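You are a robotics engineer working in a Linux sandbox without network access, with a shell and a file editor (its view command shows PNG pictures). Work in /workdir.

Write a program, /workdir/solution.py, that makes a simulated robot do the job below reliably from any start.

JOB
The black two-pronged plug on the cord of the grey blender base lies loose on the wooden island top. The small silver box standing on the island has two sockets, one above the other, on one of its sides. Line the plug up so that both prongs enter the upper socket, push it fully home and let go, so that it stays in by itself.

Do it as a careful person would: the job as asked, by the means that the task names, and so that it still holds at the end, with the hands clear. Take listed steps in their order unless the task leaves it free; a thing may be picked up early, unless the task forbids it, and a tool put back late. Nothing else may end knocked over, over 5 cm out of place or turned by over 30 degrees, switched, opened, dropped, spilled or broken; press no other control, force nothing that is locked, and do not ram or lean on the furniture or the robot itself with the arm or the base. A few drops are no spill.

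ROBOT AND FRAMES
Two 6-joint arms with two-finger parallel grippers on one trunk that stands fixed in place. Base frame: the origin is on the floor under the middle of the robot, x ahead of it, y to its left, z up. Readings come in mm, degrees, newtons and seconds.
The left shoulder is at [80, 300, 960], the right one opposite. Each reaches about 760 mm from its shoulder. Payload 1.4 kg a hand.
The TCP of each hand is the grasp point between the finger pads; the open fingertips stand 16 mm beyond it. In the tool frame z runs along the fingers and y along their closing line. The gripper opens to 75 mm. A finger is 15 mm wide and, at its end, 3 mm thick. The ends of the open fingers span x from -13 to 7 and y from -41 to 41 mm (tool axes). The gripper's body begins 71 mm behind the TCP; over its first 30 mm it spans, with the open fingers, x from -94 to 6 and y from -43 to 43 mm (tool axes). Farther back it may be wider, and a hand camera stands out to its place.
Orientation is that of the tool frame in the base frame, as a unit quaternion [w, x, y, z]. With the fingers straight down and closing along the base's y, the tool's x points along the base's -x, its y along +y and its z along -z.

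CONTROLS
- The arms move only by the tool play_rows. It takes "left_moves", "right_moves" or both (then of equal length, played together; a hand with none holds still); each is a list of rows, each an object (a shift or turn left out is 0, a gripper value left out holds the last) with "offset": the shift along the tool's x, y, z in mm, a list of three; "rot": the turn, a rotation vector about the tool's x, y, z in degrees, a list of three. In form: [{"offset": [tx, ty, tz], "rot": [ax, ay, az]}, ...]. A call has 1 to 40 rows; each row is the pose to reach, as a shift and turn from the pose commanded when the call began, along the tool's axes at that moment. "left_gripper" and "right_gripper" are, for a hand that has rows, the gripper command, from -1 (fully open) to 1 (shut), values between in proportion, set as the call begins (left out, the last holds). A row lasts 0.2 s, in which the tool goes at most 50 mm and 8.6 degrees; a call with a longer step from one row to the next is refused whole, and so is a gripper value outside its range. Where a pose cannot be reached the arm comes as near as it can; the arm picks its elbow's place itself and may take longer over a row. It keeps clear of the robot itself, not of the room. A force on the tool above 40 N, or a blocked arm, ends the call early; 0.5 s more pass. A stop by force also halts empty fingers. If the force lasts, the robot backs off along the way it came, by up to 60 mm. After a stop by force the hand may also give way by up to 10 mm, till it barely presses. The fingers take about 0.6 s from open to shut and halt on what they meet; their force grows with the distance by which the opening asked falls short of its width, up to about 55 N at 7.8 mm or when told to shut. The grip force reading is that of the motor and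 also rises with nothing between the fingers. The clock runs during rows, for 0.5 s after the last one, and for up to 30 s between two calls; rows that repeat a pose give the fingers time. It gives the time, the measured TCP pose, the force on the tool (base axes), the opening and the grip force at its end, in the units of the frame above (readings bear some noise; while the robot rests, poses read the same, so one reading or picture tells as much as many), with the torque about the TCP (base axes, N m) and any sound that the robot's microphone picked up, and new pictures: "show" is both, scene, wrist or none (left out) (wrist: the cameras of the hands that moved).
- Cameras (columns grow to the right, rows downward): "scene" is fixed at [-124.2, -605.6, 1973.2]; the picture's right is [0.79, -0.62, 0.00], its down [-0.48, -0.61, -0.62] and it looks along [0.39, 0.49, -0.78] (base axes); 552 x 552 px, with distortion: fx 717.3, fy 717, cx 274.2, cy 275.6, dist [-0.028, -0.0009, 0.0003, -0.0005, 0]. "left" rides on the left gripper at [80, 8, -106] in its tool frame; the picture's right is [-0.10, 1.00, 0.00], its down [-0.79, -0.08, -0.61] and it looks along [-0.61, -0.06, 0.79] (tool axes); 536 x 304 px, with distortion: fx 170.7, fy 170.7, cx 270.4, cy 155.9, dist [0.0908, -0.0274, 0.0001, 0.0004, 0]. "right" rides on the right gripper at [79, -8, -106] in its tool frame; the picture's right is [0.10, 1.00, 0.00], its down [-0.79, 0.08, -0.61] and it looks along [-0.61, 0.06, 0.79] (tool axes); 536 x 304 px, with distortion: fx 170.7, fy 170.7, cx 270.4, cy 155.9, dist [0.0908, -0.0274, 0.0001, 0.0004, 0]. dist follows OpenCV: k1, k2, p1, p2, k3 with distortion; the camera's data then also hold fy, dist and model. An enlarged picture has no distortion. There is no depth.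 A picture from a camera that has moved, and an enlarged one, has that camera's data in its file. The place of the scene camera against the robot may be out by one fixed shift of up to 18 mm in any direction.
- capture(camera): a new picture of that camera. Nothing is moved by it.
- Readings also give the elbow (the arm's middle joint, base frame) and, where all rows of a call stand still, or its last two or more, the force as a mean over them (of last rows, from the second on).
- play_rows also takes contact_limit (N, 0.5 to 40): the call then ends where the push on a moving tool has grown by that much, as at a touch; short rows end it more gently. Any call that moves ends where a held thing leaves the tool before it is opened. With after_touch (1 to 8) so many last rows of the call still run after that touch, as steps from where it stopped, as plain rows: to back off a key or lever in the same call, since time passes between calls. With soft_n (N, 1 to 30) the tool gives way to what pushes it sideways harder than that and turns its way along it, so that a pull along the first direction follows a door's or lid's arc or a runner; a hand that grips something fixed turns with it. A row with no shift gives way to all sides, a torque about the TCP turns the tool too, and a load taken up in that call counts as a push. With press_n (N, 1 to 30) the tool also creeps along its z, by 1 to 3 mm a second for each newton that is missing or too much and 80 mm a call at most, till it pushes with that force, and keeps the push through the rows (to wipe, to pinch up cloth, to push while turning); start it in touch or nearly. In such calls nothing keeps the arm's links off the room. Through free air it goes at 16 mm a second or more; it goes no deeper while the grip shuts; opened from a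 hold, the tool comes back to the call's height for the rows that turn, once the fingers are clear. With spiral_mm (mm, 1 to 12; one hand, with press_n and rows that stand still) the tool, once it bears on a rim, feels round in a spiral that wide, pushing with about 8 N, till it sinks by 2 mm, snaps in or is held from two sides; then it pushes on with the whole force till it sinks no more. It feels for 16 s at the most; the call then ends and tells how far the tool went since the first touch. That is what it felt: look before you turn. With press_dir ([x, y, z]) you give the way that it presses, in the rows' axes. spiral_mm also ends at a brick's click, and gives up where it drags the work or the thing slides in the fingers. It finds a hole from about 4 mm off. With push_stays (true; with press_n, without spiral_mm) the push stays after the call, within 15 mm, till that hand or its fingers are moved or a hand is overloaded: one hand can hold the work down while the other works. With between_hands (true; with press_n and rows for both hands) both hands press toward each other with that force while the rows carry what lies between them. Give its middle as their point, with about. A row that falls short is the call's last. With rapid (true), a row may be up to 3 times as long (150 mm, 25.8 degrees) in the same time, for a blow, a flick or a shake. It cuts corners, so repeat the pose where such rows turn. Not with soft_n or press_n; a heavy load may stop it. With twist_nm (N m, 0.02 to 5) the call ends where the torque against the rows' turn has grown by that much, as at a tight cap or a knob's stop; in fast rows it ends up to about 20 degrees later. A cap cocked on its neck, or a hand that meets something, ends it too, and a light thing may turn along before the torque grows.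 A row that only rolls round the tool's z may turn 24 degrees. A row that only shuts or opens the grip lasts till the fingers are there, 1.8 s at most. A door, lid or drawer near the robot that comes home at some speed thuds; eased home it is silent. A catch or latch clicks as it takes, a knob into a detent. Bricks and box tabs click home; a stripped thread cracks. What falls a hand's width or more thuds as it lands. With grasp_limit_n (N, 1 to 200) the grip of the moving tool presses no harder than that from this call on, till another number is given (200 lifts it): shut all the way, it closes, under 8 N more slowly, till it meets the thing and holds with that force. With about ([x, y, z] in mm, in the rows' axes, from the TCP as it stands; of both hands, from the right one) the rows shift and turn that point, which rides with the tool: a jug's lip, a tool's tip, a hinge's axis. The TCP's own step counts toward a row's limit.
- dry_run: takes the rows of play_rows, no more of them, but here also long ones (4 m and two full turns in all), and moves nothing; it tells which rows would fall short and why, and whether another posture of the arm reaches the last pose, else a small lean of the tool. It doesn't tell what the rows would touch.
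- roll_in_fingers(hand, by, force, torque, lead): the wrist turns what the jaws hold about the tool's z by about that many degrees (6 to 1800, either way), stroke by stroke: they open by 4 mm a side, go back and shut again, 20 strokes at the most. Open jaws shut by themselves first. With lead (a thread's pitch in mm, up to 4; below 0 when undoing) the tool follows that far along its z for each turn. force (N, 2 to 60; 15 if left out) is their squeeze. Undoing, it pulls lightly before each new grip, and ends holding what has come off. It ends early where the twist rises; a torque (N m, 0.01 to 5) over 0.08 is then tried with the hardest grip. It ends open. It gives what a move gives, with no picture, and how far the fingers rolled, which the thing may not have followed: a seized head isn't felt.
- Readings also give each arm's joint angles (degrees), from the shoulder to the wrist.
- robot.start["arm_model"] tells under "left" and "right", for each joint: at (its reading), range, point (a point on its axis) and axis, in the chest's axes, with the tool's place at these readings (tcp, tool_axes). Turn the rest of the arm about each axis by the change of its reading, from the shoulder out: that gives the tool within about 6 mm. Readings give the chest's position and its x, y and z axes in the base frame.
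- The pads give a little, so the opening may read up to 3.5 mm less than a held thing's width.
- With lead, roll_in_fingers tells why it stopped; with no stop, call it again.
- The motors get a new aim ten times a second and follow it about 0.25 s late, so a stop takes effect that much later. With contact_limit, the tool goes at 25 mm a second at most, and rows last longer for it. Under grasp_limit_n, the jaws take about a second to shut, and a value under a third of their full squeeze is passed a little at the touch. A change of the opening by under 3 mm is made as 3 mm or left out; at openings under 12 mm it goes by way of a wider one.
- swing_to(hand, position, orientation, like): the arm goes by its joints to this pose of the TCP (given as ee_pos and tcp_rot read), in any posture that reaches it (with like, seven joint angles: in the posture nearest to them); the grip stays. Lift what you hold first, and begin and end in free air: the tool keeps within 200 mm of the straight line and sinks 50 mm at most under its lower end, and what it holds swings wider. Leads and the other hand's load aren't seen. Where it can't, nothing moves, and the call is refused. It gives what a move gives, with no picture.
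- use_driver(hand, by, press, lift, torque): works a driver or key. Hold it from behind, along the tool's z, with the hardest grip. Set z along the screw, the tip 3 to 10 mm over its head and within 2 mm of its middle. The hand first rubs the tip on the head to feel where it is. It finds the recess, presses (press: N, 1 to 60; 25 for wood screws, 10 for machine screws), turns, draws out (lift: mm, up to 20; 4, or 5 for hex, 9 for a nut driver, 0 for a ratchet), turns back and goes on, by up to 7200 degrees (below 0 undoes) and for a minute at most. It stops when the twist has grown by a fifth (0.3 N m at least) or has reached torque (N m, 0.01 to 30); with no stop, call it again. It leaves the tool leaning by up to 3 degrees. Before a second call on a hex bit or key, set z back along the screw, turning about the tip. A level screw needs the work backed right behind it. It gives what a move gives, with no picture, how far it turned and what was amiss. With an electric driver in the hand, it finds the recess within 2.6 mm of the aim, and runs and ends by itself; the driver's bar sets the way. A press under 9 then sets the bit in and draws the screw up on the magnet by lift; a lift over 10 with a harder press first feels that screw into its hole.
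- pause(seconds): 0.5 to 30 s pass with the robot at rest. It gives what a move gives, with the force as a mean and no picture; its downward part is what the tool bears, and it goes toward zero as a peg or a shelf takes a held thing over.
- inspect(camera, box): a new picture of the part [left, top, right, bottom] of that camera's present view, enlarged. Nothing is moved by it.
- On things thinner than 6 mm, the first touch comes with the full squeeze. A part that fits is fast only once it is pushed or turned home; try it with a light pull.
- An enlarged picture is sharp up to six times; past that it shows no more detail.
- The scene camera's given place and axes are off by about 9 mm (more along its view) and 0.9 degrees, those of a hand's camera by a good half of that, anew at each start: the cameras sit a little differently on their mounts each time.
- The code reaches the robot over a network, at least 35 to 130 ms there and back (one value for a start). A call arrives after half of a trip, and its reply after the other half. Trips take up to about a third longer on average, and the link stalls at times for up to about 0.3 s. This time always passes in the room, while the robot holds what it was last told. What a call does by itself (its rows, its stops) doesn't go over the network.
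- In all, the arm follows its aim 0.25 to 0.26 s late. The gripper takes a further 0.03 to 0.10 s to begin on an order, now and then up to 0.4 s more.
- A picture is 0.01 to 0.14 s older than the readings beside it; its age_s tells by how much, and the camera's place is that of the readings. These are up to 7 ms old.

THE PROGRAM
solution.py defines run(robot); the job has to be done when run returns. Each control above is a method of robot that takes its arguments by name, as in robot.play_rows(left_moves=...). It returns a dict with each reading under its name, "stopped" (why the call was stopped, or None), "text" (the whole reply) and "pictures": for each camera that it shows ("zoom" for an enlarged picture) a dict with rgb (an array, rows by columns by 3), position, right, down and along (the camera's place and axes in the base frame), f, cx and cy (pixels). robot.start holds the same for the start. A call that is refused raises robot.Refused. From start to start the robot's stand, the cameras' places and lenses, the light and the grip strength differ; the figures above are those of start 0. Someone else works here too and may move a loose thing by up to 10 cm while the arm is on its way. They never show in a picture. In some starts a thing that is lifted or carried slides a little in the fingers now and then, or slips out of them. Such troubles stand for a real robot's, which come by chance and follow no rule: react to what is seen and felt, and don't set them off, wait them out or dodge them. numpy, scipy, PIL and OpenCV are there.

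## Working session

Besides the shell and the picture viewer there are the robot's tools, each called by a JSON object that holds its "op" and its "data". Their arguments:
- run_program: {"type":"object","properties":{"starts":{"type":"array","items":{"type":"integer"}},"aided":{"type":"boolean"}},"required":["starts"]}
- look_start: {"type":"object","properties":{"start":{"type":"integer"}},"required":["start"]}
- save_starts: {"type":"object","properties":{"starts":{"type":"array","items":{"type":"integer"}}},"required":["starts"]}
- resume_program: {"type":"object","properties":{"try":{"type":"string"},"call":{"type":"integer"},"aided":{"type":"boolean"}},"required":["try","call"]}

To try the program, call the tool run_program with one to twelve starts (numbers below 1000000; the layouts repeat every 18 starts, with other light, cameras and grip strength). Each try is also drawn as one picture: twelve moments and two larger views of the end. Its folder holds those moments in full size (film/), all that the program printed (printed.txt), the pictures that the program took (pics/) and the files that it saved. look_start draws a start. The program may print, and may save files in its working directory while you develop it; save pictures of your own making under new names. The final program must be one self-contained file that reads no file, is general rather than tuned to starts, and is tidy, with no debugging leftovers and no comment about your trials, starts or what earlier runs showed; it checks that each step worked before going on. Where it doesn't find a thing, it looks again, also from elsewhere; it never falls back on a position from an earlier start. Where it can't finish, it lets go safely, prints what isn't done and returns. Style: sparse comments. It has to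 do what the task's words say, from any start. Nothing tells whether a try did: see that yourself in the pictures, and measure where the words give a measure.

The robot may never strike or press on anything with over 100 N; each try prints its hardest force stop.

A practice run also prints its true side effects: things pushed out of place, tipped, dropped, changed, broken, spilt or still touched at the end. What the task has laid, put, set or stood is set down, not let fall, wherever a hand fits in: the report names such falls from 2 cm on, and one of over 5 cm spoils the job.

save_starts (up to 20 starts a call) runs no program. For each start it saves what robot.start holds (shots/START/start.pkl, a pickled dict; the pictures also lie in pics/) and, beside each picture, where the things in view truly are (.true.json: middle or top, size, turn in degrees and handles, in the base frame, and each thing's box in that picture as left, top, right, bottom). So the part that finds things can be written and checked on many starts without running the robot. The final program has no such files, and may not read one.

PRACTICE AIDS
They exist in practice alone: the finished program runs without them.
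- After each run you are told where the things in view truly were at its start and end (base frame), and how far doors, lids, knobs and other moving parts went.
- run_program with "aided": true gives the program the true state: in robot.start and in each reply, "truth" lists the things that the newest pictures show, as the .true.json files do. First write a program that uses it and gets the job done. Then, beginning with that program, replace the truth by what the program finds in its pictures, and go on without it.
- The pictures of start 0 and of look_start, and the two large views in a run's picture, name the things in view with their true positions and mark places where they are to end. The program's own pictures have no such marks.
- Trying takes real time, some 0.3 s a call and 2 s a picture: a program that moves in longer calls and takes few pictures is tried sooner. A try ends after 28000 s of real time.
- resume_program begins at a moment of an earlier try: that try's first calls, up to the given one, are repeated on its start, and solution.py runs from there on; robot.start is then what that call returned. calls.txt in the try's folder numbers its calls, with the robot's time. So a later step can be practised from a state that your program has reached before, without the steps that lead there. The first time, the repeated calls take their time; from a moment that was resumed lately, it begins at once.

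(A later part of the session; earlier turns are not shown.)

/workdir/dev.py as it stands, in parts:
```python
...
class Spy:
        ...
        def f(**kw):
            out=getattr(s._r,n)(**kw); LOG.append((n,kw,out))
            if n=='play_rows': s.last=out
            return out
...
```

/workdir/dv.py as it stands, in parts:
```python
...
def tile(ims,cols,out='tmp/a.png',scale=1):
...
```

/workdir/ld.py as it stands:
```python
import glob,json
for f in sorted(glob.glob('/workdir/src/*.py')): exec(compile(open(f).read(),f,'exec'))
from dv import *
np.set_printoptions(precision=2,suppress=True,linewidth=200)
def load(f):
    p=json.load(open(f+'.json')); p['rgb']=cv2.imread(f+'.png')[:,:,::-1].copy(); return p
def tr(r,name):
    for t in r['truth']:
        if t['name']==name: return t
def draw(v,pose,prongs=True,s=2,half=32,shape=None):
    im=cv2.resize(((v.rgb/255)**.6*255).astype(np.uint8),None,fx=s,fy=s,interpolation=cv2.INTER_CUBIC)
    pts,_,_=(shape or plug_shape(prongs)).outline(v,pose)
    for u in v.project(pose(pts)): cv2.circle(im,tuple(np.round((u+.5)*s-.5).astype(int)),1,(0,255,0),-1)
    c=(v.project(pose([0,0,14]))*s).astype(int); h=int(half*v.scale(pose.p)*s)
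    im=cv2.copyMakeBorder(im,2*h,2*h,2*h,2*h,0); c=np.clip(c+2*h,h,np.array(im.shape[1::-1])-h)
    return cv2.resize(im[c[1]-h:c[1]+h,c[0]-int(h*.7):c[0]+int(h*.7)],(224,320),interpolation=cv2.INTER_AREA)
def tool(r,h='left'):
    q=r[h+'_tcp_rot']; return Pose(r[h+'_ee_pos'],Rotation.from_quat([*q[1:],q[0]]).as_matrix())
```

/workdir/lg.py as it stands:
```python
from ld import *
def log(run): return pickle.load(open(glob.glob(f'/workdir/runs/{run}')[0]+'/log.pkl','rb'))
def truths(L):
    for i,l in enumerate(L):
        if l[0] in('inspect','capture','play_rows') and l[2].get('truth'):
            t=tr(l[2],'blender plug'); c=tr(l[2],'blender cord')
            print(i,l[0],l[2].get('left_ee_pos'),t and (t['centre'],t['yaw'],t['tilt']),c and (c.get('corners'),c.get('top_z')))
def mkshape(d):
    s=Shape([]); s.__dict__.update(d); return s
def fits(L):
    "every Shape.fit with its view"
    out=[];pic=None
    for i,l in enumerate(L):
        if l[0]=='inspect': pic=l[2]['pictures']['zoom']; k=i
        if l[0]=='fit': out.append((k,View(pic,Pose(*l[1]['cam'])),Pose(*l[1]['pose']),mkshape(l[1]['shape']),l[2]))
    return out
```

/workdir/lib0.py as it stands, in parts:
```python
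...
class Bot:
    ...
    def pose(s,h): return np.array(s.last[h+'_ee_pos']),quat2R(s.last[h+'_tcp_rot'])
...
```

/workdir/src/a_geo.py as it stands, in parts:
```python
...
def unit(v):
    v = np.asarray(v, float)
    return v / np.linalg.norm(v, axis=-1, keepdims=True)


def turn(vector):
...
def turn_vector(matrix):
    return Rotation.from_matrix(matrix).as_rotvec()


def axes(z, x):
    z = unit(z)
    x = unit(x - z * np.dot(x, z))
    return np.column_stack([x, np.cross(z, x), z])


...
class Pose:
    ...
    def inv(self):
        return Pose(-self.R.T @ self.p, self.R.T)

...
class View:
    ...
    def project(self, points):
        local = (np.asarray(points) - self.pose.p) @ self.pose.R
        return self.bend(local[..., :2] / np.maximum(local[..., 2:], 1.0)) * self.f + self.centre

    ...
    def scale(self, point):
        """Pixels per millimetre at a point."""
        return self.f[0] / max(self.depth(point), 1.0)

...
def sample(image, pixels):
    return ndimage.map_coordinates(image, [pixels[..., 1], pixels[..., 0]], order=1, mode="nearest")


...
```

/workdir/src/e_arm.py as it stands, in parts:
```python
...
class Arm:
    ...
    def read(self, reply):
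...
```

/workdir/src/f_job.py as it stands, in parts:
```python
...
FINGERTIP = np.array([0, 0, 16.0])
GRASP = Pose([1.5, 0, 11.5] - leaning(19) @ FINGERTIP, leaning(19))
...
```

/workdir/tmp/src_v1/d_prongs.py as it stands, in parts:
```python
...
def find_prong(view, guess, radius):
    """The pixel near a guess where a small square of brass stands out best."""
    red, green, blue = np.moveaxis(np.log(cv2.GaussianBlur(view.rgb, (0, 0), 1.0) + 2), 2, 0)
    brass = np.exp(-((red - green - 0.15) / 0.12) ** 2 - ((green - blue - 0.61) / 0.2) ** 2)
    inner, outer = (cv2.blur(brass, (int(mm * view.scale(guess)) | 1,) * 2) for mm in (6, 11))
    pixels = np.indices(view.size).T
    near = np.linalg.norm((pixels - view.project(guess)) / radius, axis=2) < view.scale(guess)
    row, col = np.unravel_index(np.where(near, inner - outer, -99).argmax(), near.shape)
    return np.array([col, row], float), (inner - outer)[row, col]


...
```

View /workdir/tmp/a.png

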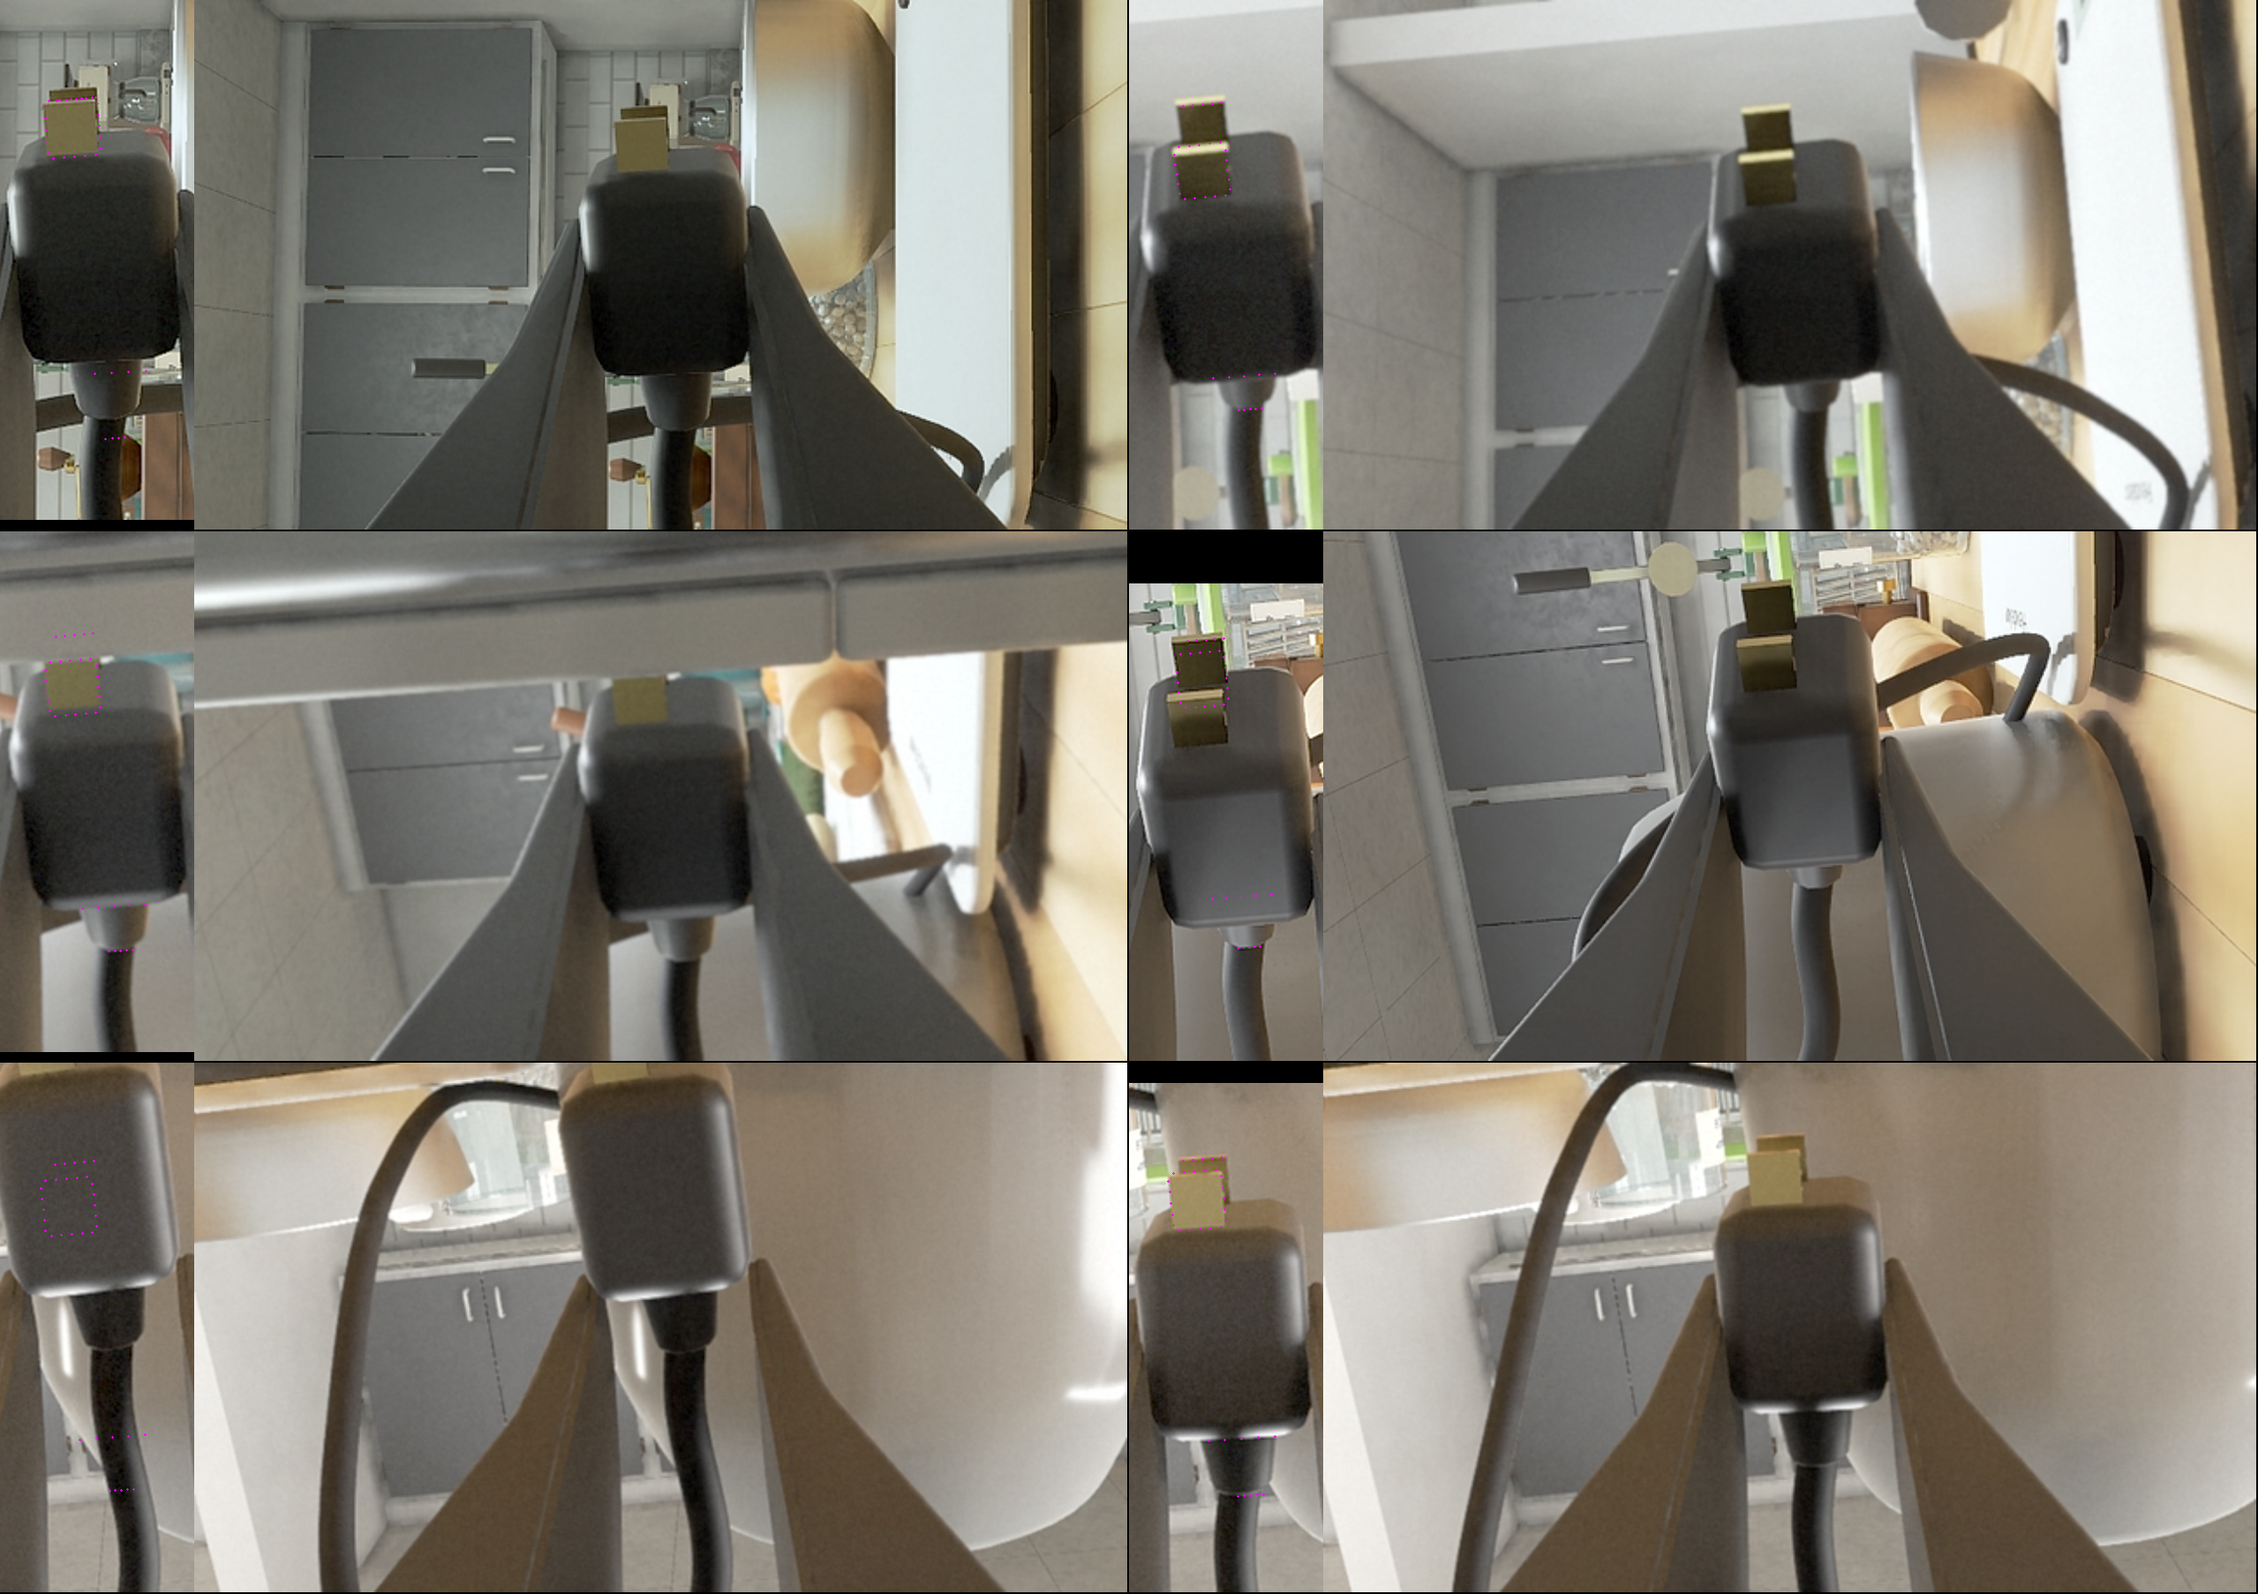

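```bash
cd /workdir && for s in 6 5 3; do echo == $s; grep -B9 "see_held TROUBLE the plug \(has\|cannot\)" runs/027_start$s/notes.txt | grep -v "^grip" | sed 's/\.0\b//g; s/, /,/g' | cut -c1-140 | head -12; done; python3 - <<'EOF'
from lg import *
for s in (0,3,4,5,6,7):
    L=log('027_start%d'%s); print(s,[l[2]['left_grip_force'] for l in L if l[0]=='play_rows'][8:22])
EOF
```

```text
== 6
follow_plug [502.6,98.2,902.4,-1,0.9,0.4] 0.82 [500,100,918,-179,0]
move [483.4,97.2,923.9] err [0.4,-0.8,-1.2] [500,100,918,-179,0] F [-0.1,-0.1,2.1]
move [488.7,97.5,922.1] err [-0.3,-0.6,3] [500,100,918,-179,1] F [-2.9,0.9,1.5]
move [487.9,100,960.5] err [-0.8,2.5,-6.6] [499,101,956,-179,1] F [-0.2,-0.9,-3.2]
see_held tip [2.3,-0.3,13.1] pitch -1 [0.22,0.45,0.38,0.43,0.62,1.33,1.04] [499,101,956,-179,1]
move [479.2,45.7,987.4] err [1,1.2,-3.9] [494,41,983,153,90] F [-0.4,0.6,1.1]
see_held TROUBLE the plug cannot be made out in the hand
== 5
move [522.9,71.5,914.6] err [-0.2,0.4,0.6] [531,70,918,-176,0] F [-3.3,2.3,0.4]
move [521.1,72.5,952.5] err [-1.8,1,-7.1] [528,72,954,-176,1] F [0.6,-0.5,-2.6]
see_held tip [4,-1.1,12.6] pitch -1 [0.3,0.21,0.23,0.74,0.71,1.01,0.47] [528,72,954,-176,1]
move [533.2,40.8,985.1] err [-1,-1.6,-3.6] [541,42,988,175,89] F [-3.4,2,1.4]
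see_held tip [3.3,-1,13] pitch 2.7 [0.24,0.28,0.39,0.73,1.01,0.17,0.59] [541,42,988,175,89]
move [545.9,20.4,997.3] err [1.6,1.2,8.6] [554,13,1001,133,89] F [-3.6,0.3,1]
see_held TROUBLE the plug has slipped in the fingers
--
turn_joint 5 -0.67 [536.3,-51.3,990.6] [544,-46,992,178,90] F [1,0.7,0.8]
take_aim [0. 3.] miss [-0.5,-0.3] [-5.7,2.5,9.7] [544,-46,992,178,90]
turn_joint 0 2.16 [528.2,-60.6,991] [537,-55,992,178,90] F [0.8,1,0]
move [529.7,-60.8,988.8] err [1.6,5.8,-2.2] [538,-55,990,179,90] F [-1.9,3.8,0.9]
== 3
move [489.3,94.6,921.5] err [0.7,-1.7,2.9] [501,100,919,-179,3] F [-4.2,1,2.2]
move [486.5,94.4,959.3] err [-2.8,-0.2,-7.2] [498,97,956,180,3] F [1.1,-0.1,-3.4]
see_held tip [3.6,-0.7,12.9] pitch -1.3 [0.17,0.29,0.35,0.44,0.71,1.61,0.59] [498,97,956,180,3]
move [474.5,37.9,991.6] err [1.4,-0.5,-4.8] [493,39,985,-180,92] F [0.7,0.1,1.1]
see_held tip [3.3,-0.8,12.9] pitch -1.3 [0.09,0.25,0.49,0.77,0.89,0.56,0.53] [493,39,985,-180,92]
move [480.3,15.7,1003.2] err [1.3,0.9,5.1] [500,7,999,159,93] F [-3.2,1.2,1.2]
see_held TROUBLE the plug has slipped in the fingers
0 [0.0, 0.0, 55.3, 55.4, 54.5, 55.2, 55.6, 55.3, 56.0, 54.9, 55.3, 55.4, 54.4, 54.9]
3 [0.1, 0.3, 50.7, 50.7, 51.1, 51.1, 50.5, 50.5, 51.1, 51.2, 0.0, 0.0, 0.1, 0.0]
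4 [0.0, 0.1, 53.4, 54.0, 53.5, 54.1, 53.7, 54.0, 53.6, 53.6, 53.8, 53.7, 54.1, 53.8]
5 [0.2, 0.0, 54.0, 54.1, 54.2, 53.7, 53.8, 54.0, 54.0, 53.8, 54.0, 53.3, 54.5, 53.8]
6 [0.0, 0.0, 58.9, 58.5, 58.7, 58.6, 59.1, 58.9, 59.1, 0.1, 0.1, 0.0, 0.1, 0.0]
7 [0.1, 0.0, 57.1, 56.7, 57.4, 57.0, 57.0, 0.0, 0.0, 0.1, 0.0, 0.1, 0.1, 0.0]
```

```bash
cd /workdir && python3 - <<'EOF'
from lg import *
F=fits(log('027_start7'))
ims=[]
for k,v,p,sh,q in F[-3:]:
    print(q,p.p,np.degrees(turn_vector(p.R)))
    im=draw(v,p,shape=sh); ims.append(np.hstack([im,cv2.resize(((v.rgb/255)**.7*255).astype(np.uint8),(564,320))]))
tile(ims,2)
EOF
```

```text
0.9587612579647852 [584.42  60.28 897.68] [-0.43 -0.22 22.2 ]
0.7246703503127743 [583.54  60.94 900.44] [-0.17  0.46 22.97]
0.37238268270751035 [588.67  65.55 899.52] [ 1.13  1.94 23.53]
```

View /workdir/tmp/a.png

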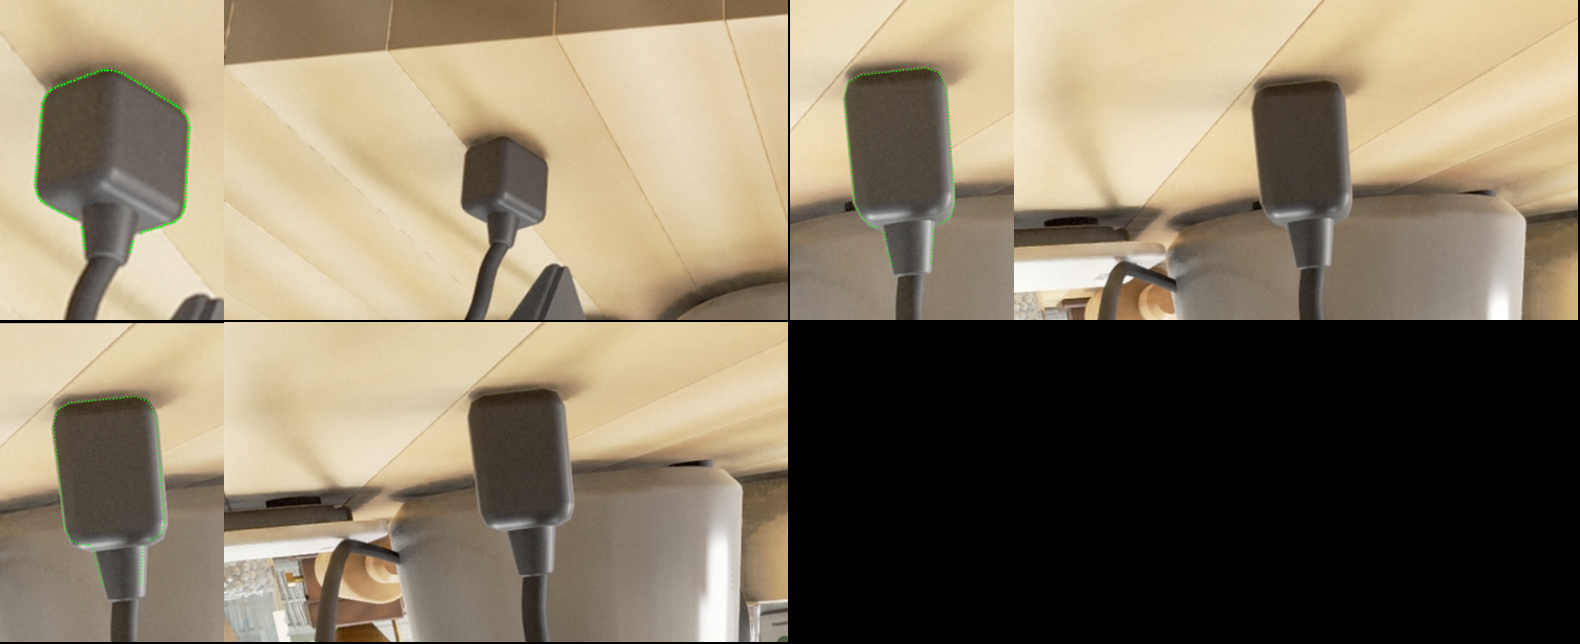

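```bash
cd /workdir && cat > t28.py <<'EOF'
# dataset of held views: grouped per grasp
from lg import *
import os,sys
D=[]
for d in sorted(glob.glob('runs/02[2347]_start*')+glob.glob('runs/02[89]_start*')+glob.glob('runs/0[3-9]*_start*')):
    if not os.path.exists(d+'/log.pkl'): continue
    r=os.path.basename(d); L=log(r); g=0
    for l in L:
        if l[0]=='inspect': pic=l[2]['pictures']['zoom']; tt=l[2].get('truth') and tr(l[2],'blender plug')
        if l[0]=='play_rows': rep=l[2]
        if l[0]=='note' and l[1]=='grip' and l[2][0]==30: g+=1
        if l[0]=='held':
            T=tool(rep).inv(); f=lambda k:(lambda p:(p.p,p.R))(T@Pose(*l[1][k]))
            D.append(dict(run=r,grasp=g,pic={k:v for k,v in pic.items()},cam=f('cam'),guess=f('guess'),pose=f('pose'),c=l[2],y=rep['left_ee_pos'][1],truth=tt and (tt['centre'],tt['yaw'],tt['tilt'])))
pickle.dump(D,open('tmp/held.pkl','wb')); print(len(D))
import itertools
for k,G in itertools.groupby(D,lambda d:(d['run'],d['grasp'])):
    G=list(G); V=np.array([[*Pose(*d['pose']).inv()(FINGERTIP)[[0,2]],np.degrees(turn_vector(d['pose'][1]))[1]+109] for d in G])
    print(k,len(G),'med',np.median(V,0).round(1),'across',V[:,0].round(1)[:9],'pitch',V[:,2].round(0)[:9])
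EOF
python3 t28.py
```

```text
188
('022_start0', 1) 1 med [ 0.7 23.8  3.7] across [0.7] pitch [4.]
('022_start1', 1) 8 med [ 1.7 12.4  0.7] across [1.7 1.5 1.9 2.  1.7 1.8 1.8 1.6] pitch [1. 0. 1. 1. 1. 1. 1. 1.]
('022_start2', 1) 8 med [ 4.8 11.4 -1.3] across [4.9 4.6 4.8 4.9 4.9 4.9 4.7 4.7] pitch [-1. -1. -1. -1. -1. -1. -1. -1.]
('023_start0', 1) 8 med [ 2.3 11.7  4.5] across [3.1 2.5 1.9 2.2 2.3 2.  3.1 2.3] pitch [1. 4. 4. 5. 5. 5. 5. 4.]
('023_start0', 2) 8 med [ 2.7 13.2  0.5] across [3.1 2.4 2.7 2.9 2.6 2.7 2.7 2.5] pitch [ 1. -0.  0.  1.  0.  1.  1.  0.]
('023_start0', 3) 3 med [ 3.6 13.6  1.3] across [4.2 3.5 3.6] pitch [1. 1. 1.]
('023_start2', 1) 12 med [ 3.4 10.6 -0.9] across [3.5 3.4 3.5 4.5 3.5 3.4 3.5 3.4 3.4] pitch [-1. -1. -1. -0. -1. -1. -1. -1. -1.]
('023_start3', 1) 6 med [ 2.9 11.  -2.1] across [2.6 2.4 3.3 2.8 3.  3.5] pitch [-2. -3. -2. -2. -2. -7.]
('023_start3', 2) 17 med [ 2.3 11.1 -0.8] across [2.3 2.1 2.6 2.5 2.2 2.5 2.5 2.5 2.3] pitch [-1. -1. -1. -1. -1. -1. -1. -1. -1.]
('023_start3', 3) 5 med [ 2.4 14.2 -1.7] across [2.4 2.  2.4 2.4 2.8] pitch [-2. -2. -2. -2. -6.]
('024_start1', 1) 10 med [ 1.9 13.2  0.3] across [1.7 1.7 1.9 2.5 2.  1.8 2.1 1.9 1.9] pitch [0. 0. 0. 1. 1. 0. 0. 0. 0.]
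('027_start0', 1) 9 med [ 2.2 10.5  0.3] across [2.3 2.  2.2 1.9 2.1 2.3 2.  2.5 2.3] pitch [ 0.  1.  1. -0. -0.  0.  0.  1.  0.]
('027_start3', 1) 3 med [ 3.6 12.9 -1.3] across [3.6 3.3 8.4] pitch [-1. -1. -7.]
('027_start3', 2) 17 med [ 0.8 10.8 -1. ] across [0.7 0.5 0.8 0.8 0.5 1.  1.2 0.9 1.2] pitch [-0. -1. -1. -1. -1. -1. -1. -1. -1.]
('027_start3', 3) 17 med [ 3.1 14.6 -1. ] across [3.3 2.8 3.5 3.3 3.2 3.1 3.2 3.2 3.1] pitch [-1. -1. -1. -1. -1. -1. -1. -1. -1.]
('027_start4', 1) 9 med [-1.5 10.8  1. ] across [-1.5 -1.6 -1.7 -1.5 -1.5 -1.3 -1.3 -1.3 -1.5] pitch [1. 1. 1. 1. 1. 1. 1. 1. 1.]
('027_start5', 1) 17 med [ 4.1 13.8  0. ] across [4.2 3.8 3.8 3.8 4.  4.4 4.1 4.5 4.3] pitch [-0. -1. -1. -1. -1. -0.  0.  0.  0.]
('027_start5', 2) 3 med [ 3.3 12.6  2.7] across [ 4.   3.3 -1.2] pitch [-1.  3. 14.]
('027_start5', 3) 14 med [ 3.8 11.5 -1.3] across [4.1 3.7 3.8 4.  5.4 4.2 5.  3.7 3.8] pitch [-2. -2. -1. -1. -1. -1. -1. -1. -2.]
('027_start6', 1) 2 med [-4.1 15.4  2. ] across [  2.3 -10.5] pitch [-1.  5.]
('027_start6', 2) 9 med [ 2.5 14.8 -2.3] across [1.4 1.2 1.8 2.5 2.5 2.5 2.5 2.6 2.1] pitch [-1. -1. -2. -2. -2. -2. -2. -3. -3.]
('027_start7', 1) 1 med [ 1.5 11.5  0. ] across [1.5] pitch [0.]
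('027_start7', 2) 1 med [ 3.7 15.8 -0.7] across [3.7] pitch [-1.]
```

```bash
cd /workdir && cat > tmp/new_prongs.py <<'EOF'
# The held plug is measured by lines that stay crisp, as its glossy sides mirror the room: the near prong's
# four edges, the far prong's tip, the end of the relief and, in three stretches, the back of the body.
NEAR_PRONG = np.array([-7.05, -2.45, -3.25])
LINES_HELD = np.linspace(*np.array([
    [(-7.05, -5.5, -0.7), (-7.05, -5.5, -5.8)], [(-7.05, 0.6, -0.7), (-7.05, 0.6, -5.8)],
    [(-7.05, -4.9, 0.0), (-7.05, 0.0, 0.0)], [(-6.3, -4.9, -6.5), (-6.3, 0.0, -6.5)],
    [(6.3, -4.9, -6.5), (6.3, 0.0, -6.5)], [(-3.7, -1.6, 35.0), (-3.7, 1.6, 35.0)],
    [(-9.4, -3.0, 25.2), (-9.4, 3.0, 25.2)],
    [(-9.4, -6.8, 25.2), (-9.4, -4.8, 25.2)], [(-9.4, 4.8, 25.2), (-9.4, 6.8, 25.2)]]).swapaxes(0, 1), 9, axis=1)


def find_prong(view, guess, radius):
    """The pixel near a guess where a small square of brass stands out best."""
    red, green, blue = np.moveaxis(np.log(cv2.GaussianBlur(view.rgb, (0, 0), 1.0) + 2), 2, 0)
    brass = np.exp(-((red - green - 0.15) / 0.12) ** 2 - ((green - blue - 0.61) / 0.2) ** 2)
    inner, outer = (cv2.blur(brass, (int(mm * view.scale(guess)) | 1,) * 2) for mm in (6, 11))
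    pixels = np.indices(view.size).T
    near = np.linalg.norm((pixels - view.project(guess)) / radius, axis=2) < view.scale(guess)
    row, col = np.unravel_index(np.where(near, inner - outer, -99).argmax(), near.shape)
    return np.array([col, row], float), (inner - outer)[row, col]


def measure_held(view, guess):
    """The pose of the plug between flat fingers, and how well the picture bears out each of its lines."""
    pixel, brass = find_prong(view, guess(NEAR_PRONG), (4, 14))
    if brass < 0.2:
        return guess, np.zeros(len(LINES_HELD))
    ray = view.ray(pixel)
    anchor = view.pose.p + ray * np.linalg.norm(guess(NEAR_PRONG) - view.pose.p)
    ways = axes(ray, guess.y).T
    level = np.moveaxis(np.log(cv2.GaussianBlur(view.rgb, (0, 0), 0.7) + 30), 2, 0)

    def place(step):
        R = turn(np.radians(step[3]) * guess.y) @ guess.R
        return Pose(anchor + step[:3] @ ways - R @ NEAR_PRONG, R)

    def support(steps):
        pixels = view.project([place(step)(LINES_HELD) for step in steps])
        normals = unit(pixels[:, :, -1:] - pixels[:, :, :1])[..., ::-1] * [1, -1]
        rise = np.stack([(sample(c, pixels + normals) - sample(c, pixels - normals)).mean(2) for c in level], -1)
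        beyond_tip = ((pixels[:, :, 0] - pixels[:, 3:4, 0]) * normals[:, :, 0]).sum(2) / view.scale(anchor)
        found = np.sqrt(np.minimum(np.linalg.norm(rise, axis=2), 0.8))
        found[:, 4] = np.interp(np.abs(beyond_tip[:, 4]), (0.4, 1.2), (0, 1)) * (found[:, 4] - 0.45) + 0.45
        darkening = beyond_tip * rise.sum(2) < 0
        found[:, 5:7] *= np.where(darkening[:, 5:7], 1, (0, 0.6))
        found[:, 7:] *= 0.6
        return found

    best = np.zeros(4)
    for pair, spans, lines in (((0, 1), (1.5, 2.0), 4), ((2, 3), (12, 12), 9), ((0, 1), (0.6, 1.5), 9),
                               ((2, 3), (3, 4), 9), ((0, 1), (0.3, 0.3), 9)):
        steps = np.tile(best, (25 * 25, 1))
        steps[:, pair] += (np.indices((25, 25)).reshape(2, -1).T / 12 - 1) * spans
        found = support(steps)
        index = (found[:, :lines].sum(1) - 0.002 * (steps[:, 2:] ** 2).sum(1)).argmax()
        best = steps[index]
    return place(best), found[index]
EOF
cat > t29.py <<'EOF'
from lg import *
import sys,itertools
from multiprocessing import Pool
if len(sys.argv)>1: exec(open(sys.argv[1]).read())
D=pickle.load(open('tmp/held.pkl','rb'))
def vec(p): return [*p.inv()(FINGERTIP),np.degrees(turn_vector(p.R))[1]+109]
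def one(d):
    v=View(d['pic'],Pose(*d['cam'])); out=[]
    for g in Pose(*d['guess']),GRASP.inv():
        p,c=measure_held(v,g); out.append((vec(p),c,(p.p,p.R)))
    return out
with Pool(8) as P: Rs=P.map(one,D)
for d,r in zip(D,Rs): d['r']=r
E=[]
for k,G in itertools.groupby(D,lambda d:(d['run'],d['grasp'])):
    G=list(G); m=np.median([d['r'][0][0] for d in G],0); m0=np.median([vec(Pose(*d['pose'])) for d in G],0)
    for i,d in enumerate(G):
        e=[np.array(r[0])-m for r in d['r']]; d['e']=e
        if len(G)>3: E.append(np.r_[e[0],e[1],m-m0])
        sc=d['r'][0][1].sum()
        if max(abs(e[0][0]),abs(e[1][0]))>1.2 or max(abs(e[0][3]),abs(e[1][3]))>2.5 or sc<4.2 or len(G)<3: print(k,i,'of',len(G),np.round(d['r'][0][0],1),e[0].round(1),e[1].round(1),round(sc,1),d['r'][0][1].round(1))
E=np.array(E); print('90%',np.percentile(abs(E[:,:8]),90,axis=0),'shift',E[:,8:].mean(0))
print('score pct',np.percentile([d['r'][0][1].sum() for d in D],[1,3,10,50]))
EOF
nproc; time python3 t29.py tmp/new_prongs.py
```

```text
2
('022_start0', 1) 0 of 1 [ 3.3 -0.6 24.5  1.3] [0. 0. 0. 0.] [ 0. -0.  0.  0.] 4.4 [0.5 0.7 0.9 0.  0.2 0.4 0.9 0.3 0.5]
('023_start0', 1) 0 of 8 [ 2.4 -0.3 11.1  0.7] [ 0.5  0.2 -0.5 -3.7] [ 0.5  0.2 -0.5 -3.7] 5.7 [0.6 0.8 0.9 0.6 0.5 0.7 0.9 0.4 0.4]
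('027_start5', 2) 0 of 3 [-0.5 -0.3 10.9 -4.3] [ 0.   0.  -0.7 -6.3] [ 0.  -0.  -0.7 -6.3] 5.3 [0.6 0.2 0.5 0.8 0.6 0.7 0.9 0.5 0.4]
('027_start5', 2) 1 of 3 [ 2.5 -1.  12.7  2. ] [ 3.  -0.7  1.1  0. ] [ 3.  -0.7  1.1 -0. ] 5.3 [0.5 0.5 0.6 0.9 0.9 0.8 0.5 0.4 0.3]
('027_start5', 2) 2 of 3 [-0.8 -0.3 11.6 14. ] [-0.3  0.   0.  12. ] [ 0.6 -0.   0.5 11.7] 5.6 [0.7 0.5 0.5 0.9 0.9 0.5 0.4 0.5 0.5]
('027_start5', 3) 12 of 14 [ 3.6 -0.9 11.6  5.3] [ 0.7 -0.1  0.3  7.2] [-0.8  0.4 -0.3  6.5] 4.7 [0.4 0.4 0.4 0.9 0.9 0.6 0.5 0.3 0.3]
('027_start5', 3) 13 of 14 [-1.3 -0.2  9.1  5.3] [-4.3  0.6 -2.2  7.2] [-4.4  0.6 -2.3  6.5] 3.8 [0.4 0.4 0.3 0.6 0.1 0.8 0.5 0.4 0.4]
('027_start6', 1) 0 of 2 [ 2.1 -0.3 13.1 -1. ] [ 5.9 -0.1 -2.4 -3.2] [ 5.9 -0.1 -2.4 -3.2] 5.8 [0.5 0.7 0.6 0.7 0.6 0.9 0.9 0.5 0.5]
('027_start6', 1) 1 of 2 [-9.6 -0.  17.9  5.3] [-5.9  0.1  2.4  3.2] [-5.9  0.1  2.4  3.2] 4.2 [0.9 0.9 0.2 0.1 0.9 0.9 0.1 0.1 0.1]
('027_start6', 2) 0 of 9 [ 0.8 -0.6 14.4 -2.3] [-1.9  0.3 -0.7 -1. ] [-1.9  0.3 -0.7 -1. ] 5.7 [0.6 0.6 0.6 0.5 0.4 0.9 0.9 0.5 0.5]
('027_start6', 2) 1 of 9 [ 0.4 -0.7 14.4 -2.7] [-2.3  0.1 -0.7 -1.3] [-2.3  0.1 -0.7 -1.3] 5.6 [0.6 0.7 0.7 0.7 0.4 0.9 0.9 0.3 0.3]
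('027_start7', 1) 0 of 1 [ 1.5  0.  11.5  0. ] [0. 0. 0. 0.] [ 0. -0. -0.  0.] 0.0 [0. 0. 0. 0. 0. 0. 0. 0. 0.]
('027_start7', 2) 0 of 1 [ 3.4 -1.1 15.8 -0.7] [0. 0. 0. 0.] [ 0. -0. -0. -0.] 5.5 [0.6 0.7 0.7 0.5 0.9 0.3 0.9 0.4 0.4]
90% [0.57 0.32 0.14 0.67 0.59 0.32 0.16 0.67] shift [-0.58  0.07 -0.15 -0.28]
score pct [4.16 4.55 5.06 5.8 ]
real	0m26.803s
user	0m51.051s
sys	0m1.862s
```

```bash
cd /workdir && cat > t30.py <<'EOF'
from lg import *
D=pickle.load(open('tmp/held.pkl','rb'))
zs=np.arange(23.6,26.7,0.1)
acc={}
for d in D:
    if d['c'][5]<0.4 or d['c'][6]<0.4: continue
    v=View(d['pic'],Pose(*d['cam'])); p=Pose(*d['pose']); level=np.log(cv2.GaussianBlur(v.grey,(0,0),.7)+30)
    for y in (-8,-7,-6,-5,-4,0,4,5,6,7,8):
        px=v.project(p([[(-9.4,yy,z) for yy in np.linspace(y-.5,y+.5,3)] for z in zs]))
        g=np.abs(sample(level,px+[0,1])-sample(level,px-[0,1])).mean(1); acc.setdefault(y,[]).append(zs[g.argmax()])
for y in acc: print(y,len(acc[y]),np.percentile(acc[y],[10,25,50,75,90]))
EOF
python3 t30.py
```

```text
-8 75 [23.64 23.95 24.5  24.5  24.6 ]
-7 75 [23.6 23.8 24.8 24.9 25. ]
-6 75 [23.6 23.8 25.  25.1 25.1]
-5 75 [23.6  23.6  24.9  25.05 25.1 ]
-4 75 [23.6 23.6 23.6 24.  25.1]
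0 75 [25.  25.1 25.1 25.2 25.2]
4 75 [23.6 23.6 24.9 25.1 25.1]
5 75 [23.6  23.7  24.9  25.05 25.1 ]
6 75 [23.6 23.9 24.7 24.8 24.9]
7 75 [24.  24.3 24.4 24.5 24.5]
8 75 [23.8 24.  24.1 24.2 24.3]
```

```bash
cd /workdir && sed -i 's/\[(-9.4, -6.8, 25.2), (-9.4, -4.8, 25.2)\], \[(-9.4, 4.8, 25.2), (-9.4, 6.8, 25.2)\]/[(-9.4, -7.0, 24.9), (-9.4, -5.4, 25.1)], [(-9.4, 5.0, 25.05), (-9.4, 6.6, 24.65)]/' tmp/new_prongs.py && python3 t29.py tmp/new_prongs.py
```

```text
('022_start0', 1) 0 of 1 [ 0.  -0.2 23.6 -2.7] [0. 0. 0. 0.] [ 0. -0.  0.  0.] 4.4 [0.4 0.6 0.9 0.  0.4 0.6 0.4 0.5 0.5]
('023_start0', 1) 0 of 8 [ 3.1 -0.4 11.2  1. ] [ 1.   0.2 -0.4 -3.6] [ 1.   0.2 -0.4 -3.6] 5.9 [0.6 0.8 0.9 0.6 0.5 0.8 0.9 0.5 0.5]
('023_start0', 1) 6 of 8 [ 3.7 -1.  12.4  5.5] [ 1.6 -0.4  0.7  1. ] [ 0.9 -0.3  0.4  0.4] 5.2 [0.5 0.6 0.7 0.8 0.9 0.6 0.3 0.5 0.3]
('023_start0', 2) 0 of 8 [ 3.5 -0.5 13.3  0.7] [1.4 0.4 0.3 0.4] [1.4 0.4 0.3 0.4] 6.4 [0.5 0.8 0.9 0.7 0.9 0.8 0.9 0.5 0.5]
('027_start5', 2) 0 of 3 [-0.7 -0.4 10.8 -4.3] [-1.3  0.  -1.6 -7.3] [-1.3  0.  -1.6 -7.3] 5.2 [0.6 0.3 0.5 0.8 0.7 0.7 0.9 0.5 0.2]
('027_start5', 2) 1 of 3 [ 3.7 -1.1 13.2  3. ] [ 3.1 -0.6  0.8  0. ] [ 2.7 -0.6  0.6 -0.3] 5.5 [0.5 0.5 0.6 0.9 0.9 0.8 0.5 0.4 0.4]
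('027_start5', 2) 2 of 3 [ 0.6 -0.4 12.4 14.7] [ 0.   0.   0.  11.7] [-0.5  0.1 -0.3 10.7] 5.5 [0.7 0.5 0.5 0.9 0.9 0.5 0.4 0.5 0.5]
('027_start5', 3) 10 of 14 [ 3.9 -1.  11.7  1.3] [ 0.3 -0.   0.2  2.7] [-0.1 -0.   0.   2.3] 5.7 [0.4 0.6 0.6 0.9 0.9 0.7 0.6 0.5 0.5]
('027_start5', 3) 12 of 14 [ 3.4 -0.5 11.6  5.3] [-0.3  0.4  0.   6.7] [-0.5  0.4 -0.1  7. ] 4.8 [0.4 0.3 0.4 0.9 0.9 0.8 0.4 0.4 0.3]
('027_start5', 3) 13 of 14 [-0.7 -0.4  9.3  5.7] [-4.3  0.5 -2.2  7. ] [-4.5  0.5 -2.3  6.7] 3.9 [0.4 0.4 0.3 0.6 0.1 0.8 0.6 0.4 0.4]
('027_start6', 1) 0 of 2 [ 2.5 -0.3 13.2 -0.7] [ 5.9 -0.1 -2.4 -2.8] [ 5.9 -0.1 -2.4 -2.8] 5.9 [0.5 0.7 0.6 0.7 0.6 0.9 0.9 0.5 0.5]
('027_start6', 1) 1 of 2 [-9.3 -0.1 18.   5. ] [-5.9  0.1  2.4  2.8] [-6.1  0.1  2.4  2.8] 4.2 [0.9 0.9 0.2 0.1 0.9 0.9 0.1 0.1 0.1]
('027_start6', 2) 0 of 9 [ 1.7 -0.7 14.7 -0.3] [-1.2  0.2 -0.4  0.7] [-1.2  0.2 -0.4  0.7] 5.8 [0.7 0.6 0.7 0.5 0.6 0.9 0.9 0.5 0.5]
('027_start6', 2) 1 of 9 [ 1.4 -0.8 14.7 -1. ] [-1.6  0.1 -0.4  0. ] [-1.6  0.1 -0.4 -0. ] 5.8 [0.6 0.7 0.7 0.7 0.6 0.8 0.9 0.3 0.5]
('027_start7', 1) 0 of 1 [ 1.5  0.  11.5  0. ] [0. 0. 0. 0.] [ 0. -0. -0.  0.] 0.0 [0. 0. 0. 0. 0. 0. 0. 0. 0.]
('027_start7', 2) 0 of 1 [ 3.9 -1.1 15.8 -0.7] [0. 0. 0. 0.] [ 0. -0. -0. -0.] 5.4 [0.6 0.7 0.7 0.5 0.9 0.3 0.9 0.5 0.3]
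90% [0.61 0.32 0.17 0.67 0.59 0.32 0.19 0.67] shift [-0.21  0.01 -0.07 -0.08]
score pct [4.14 4.63 5.13 5.91]
```

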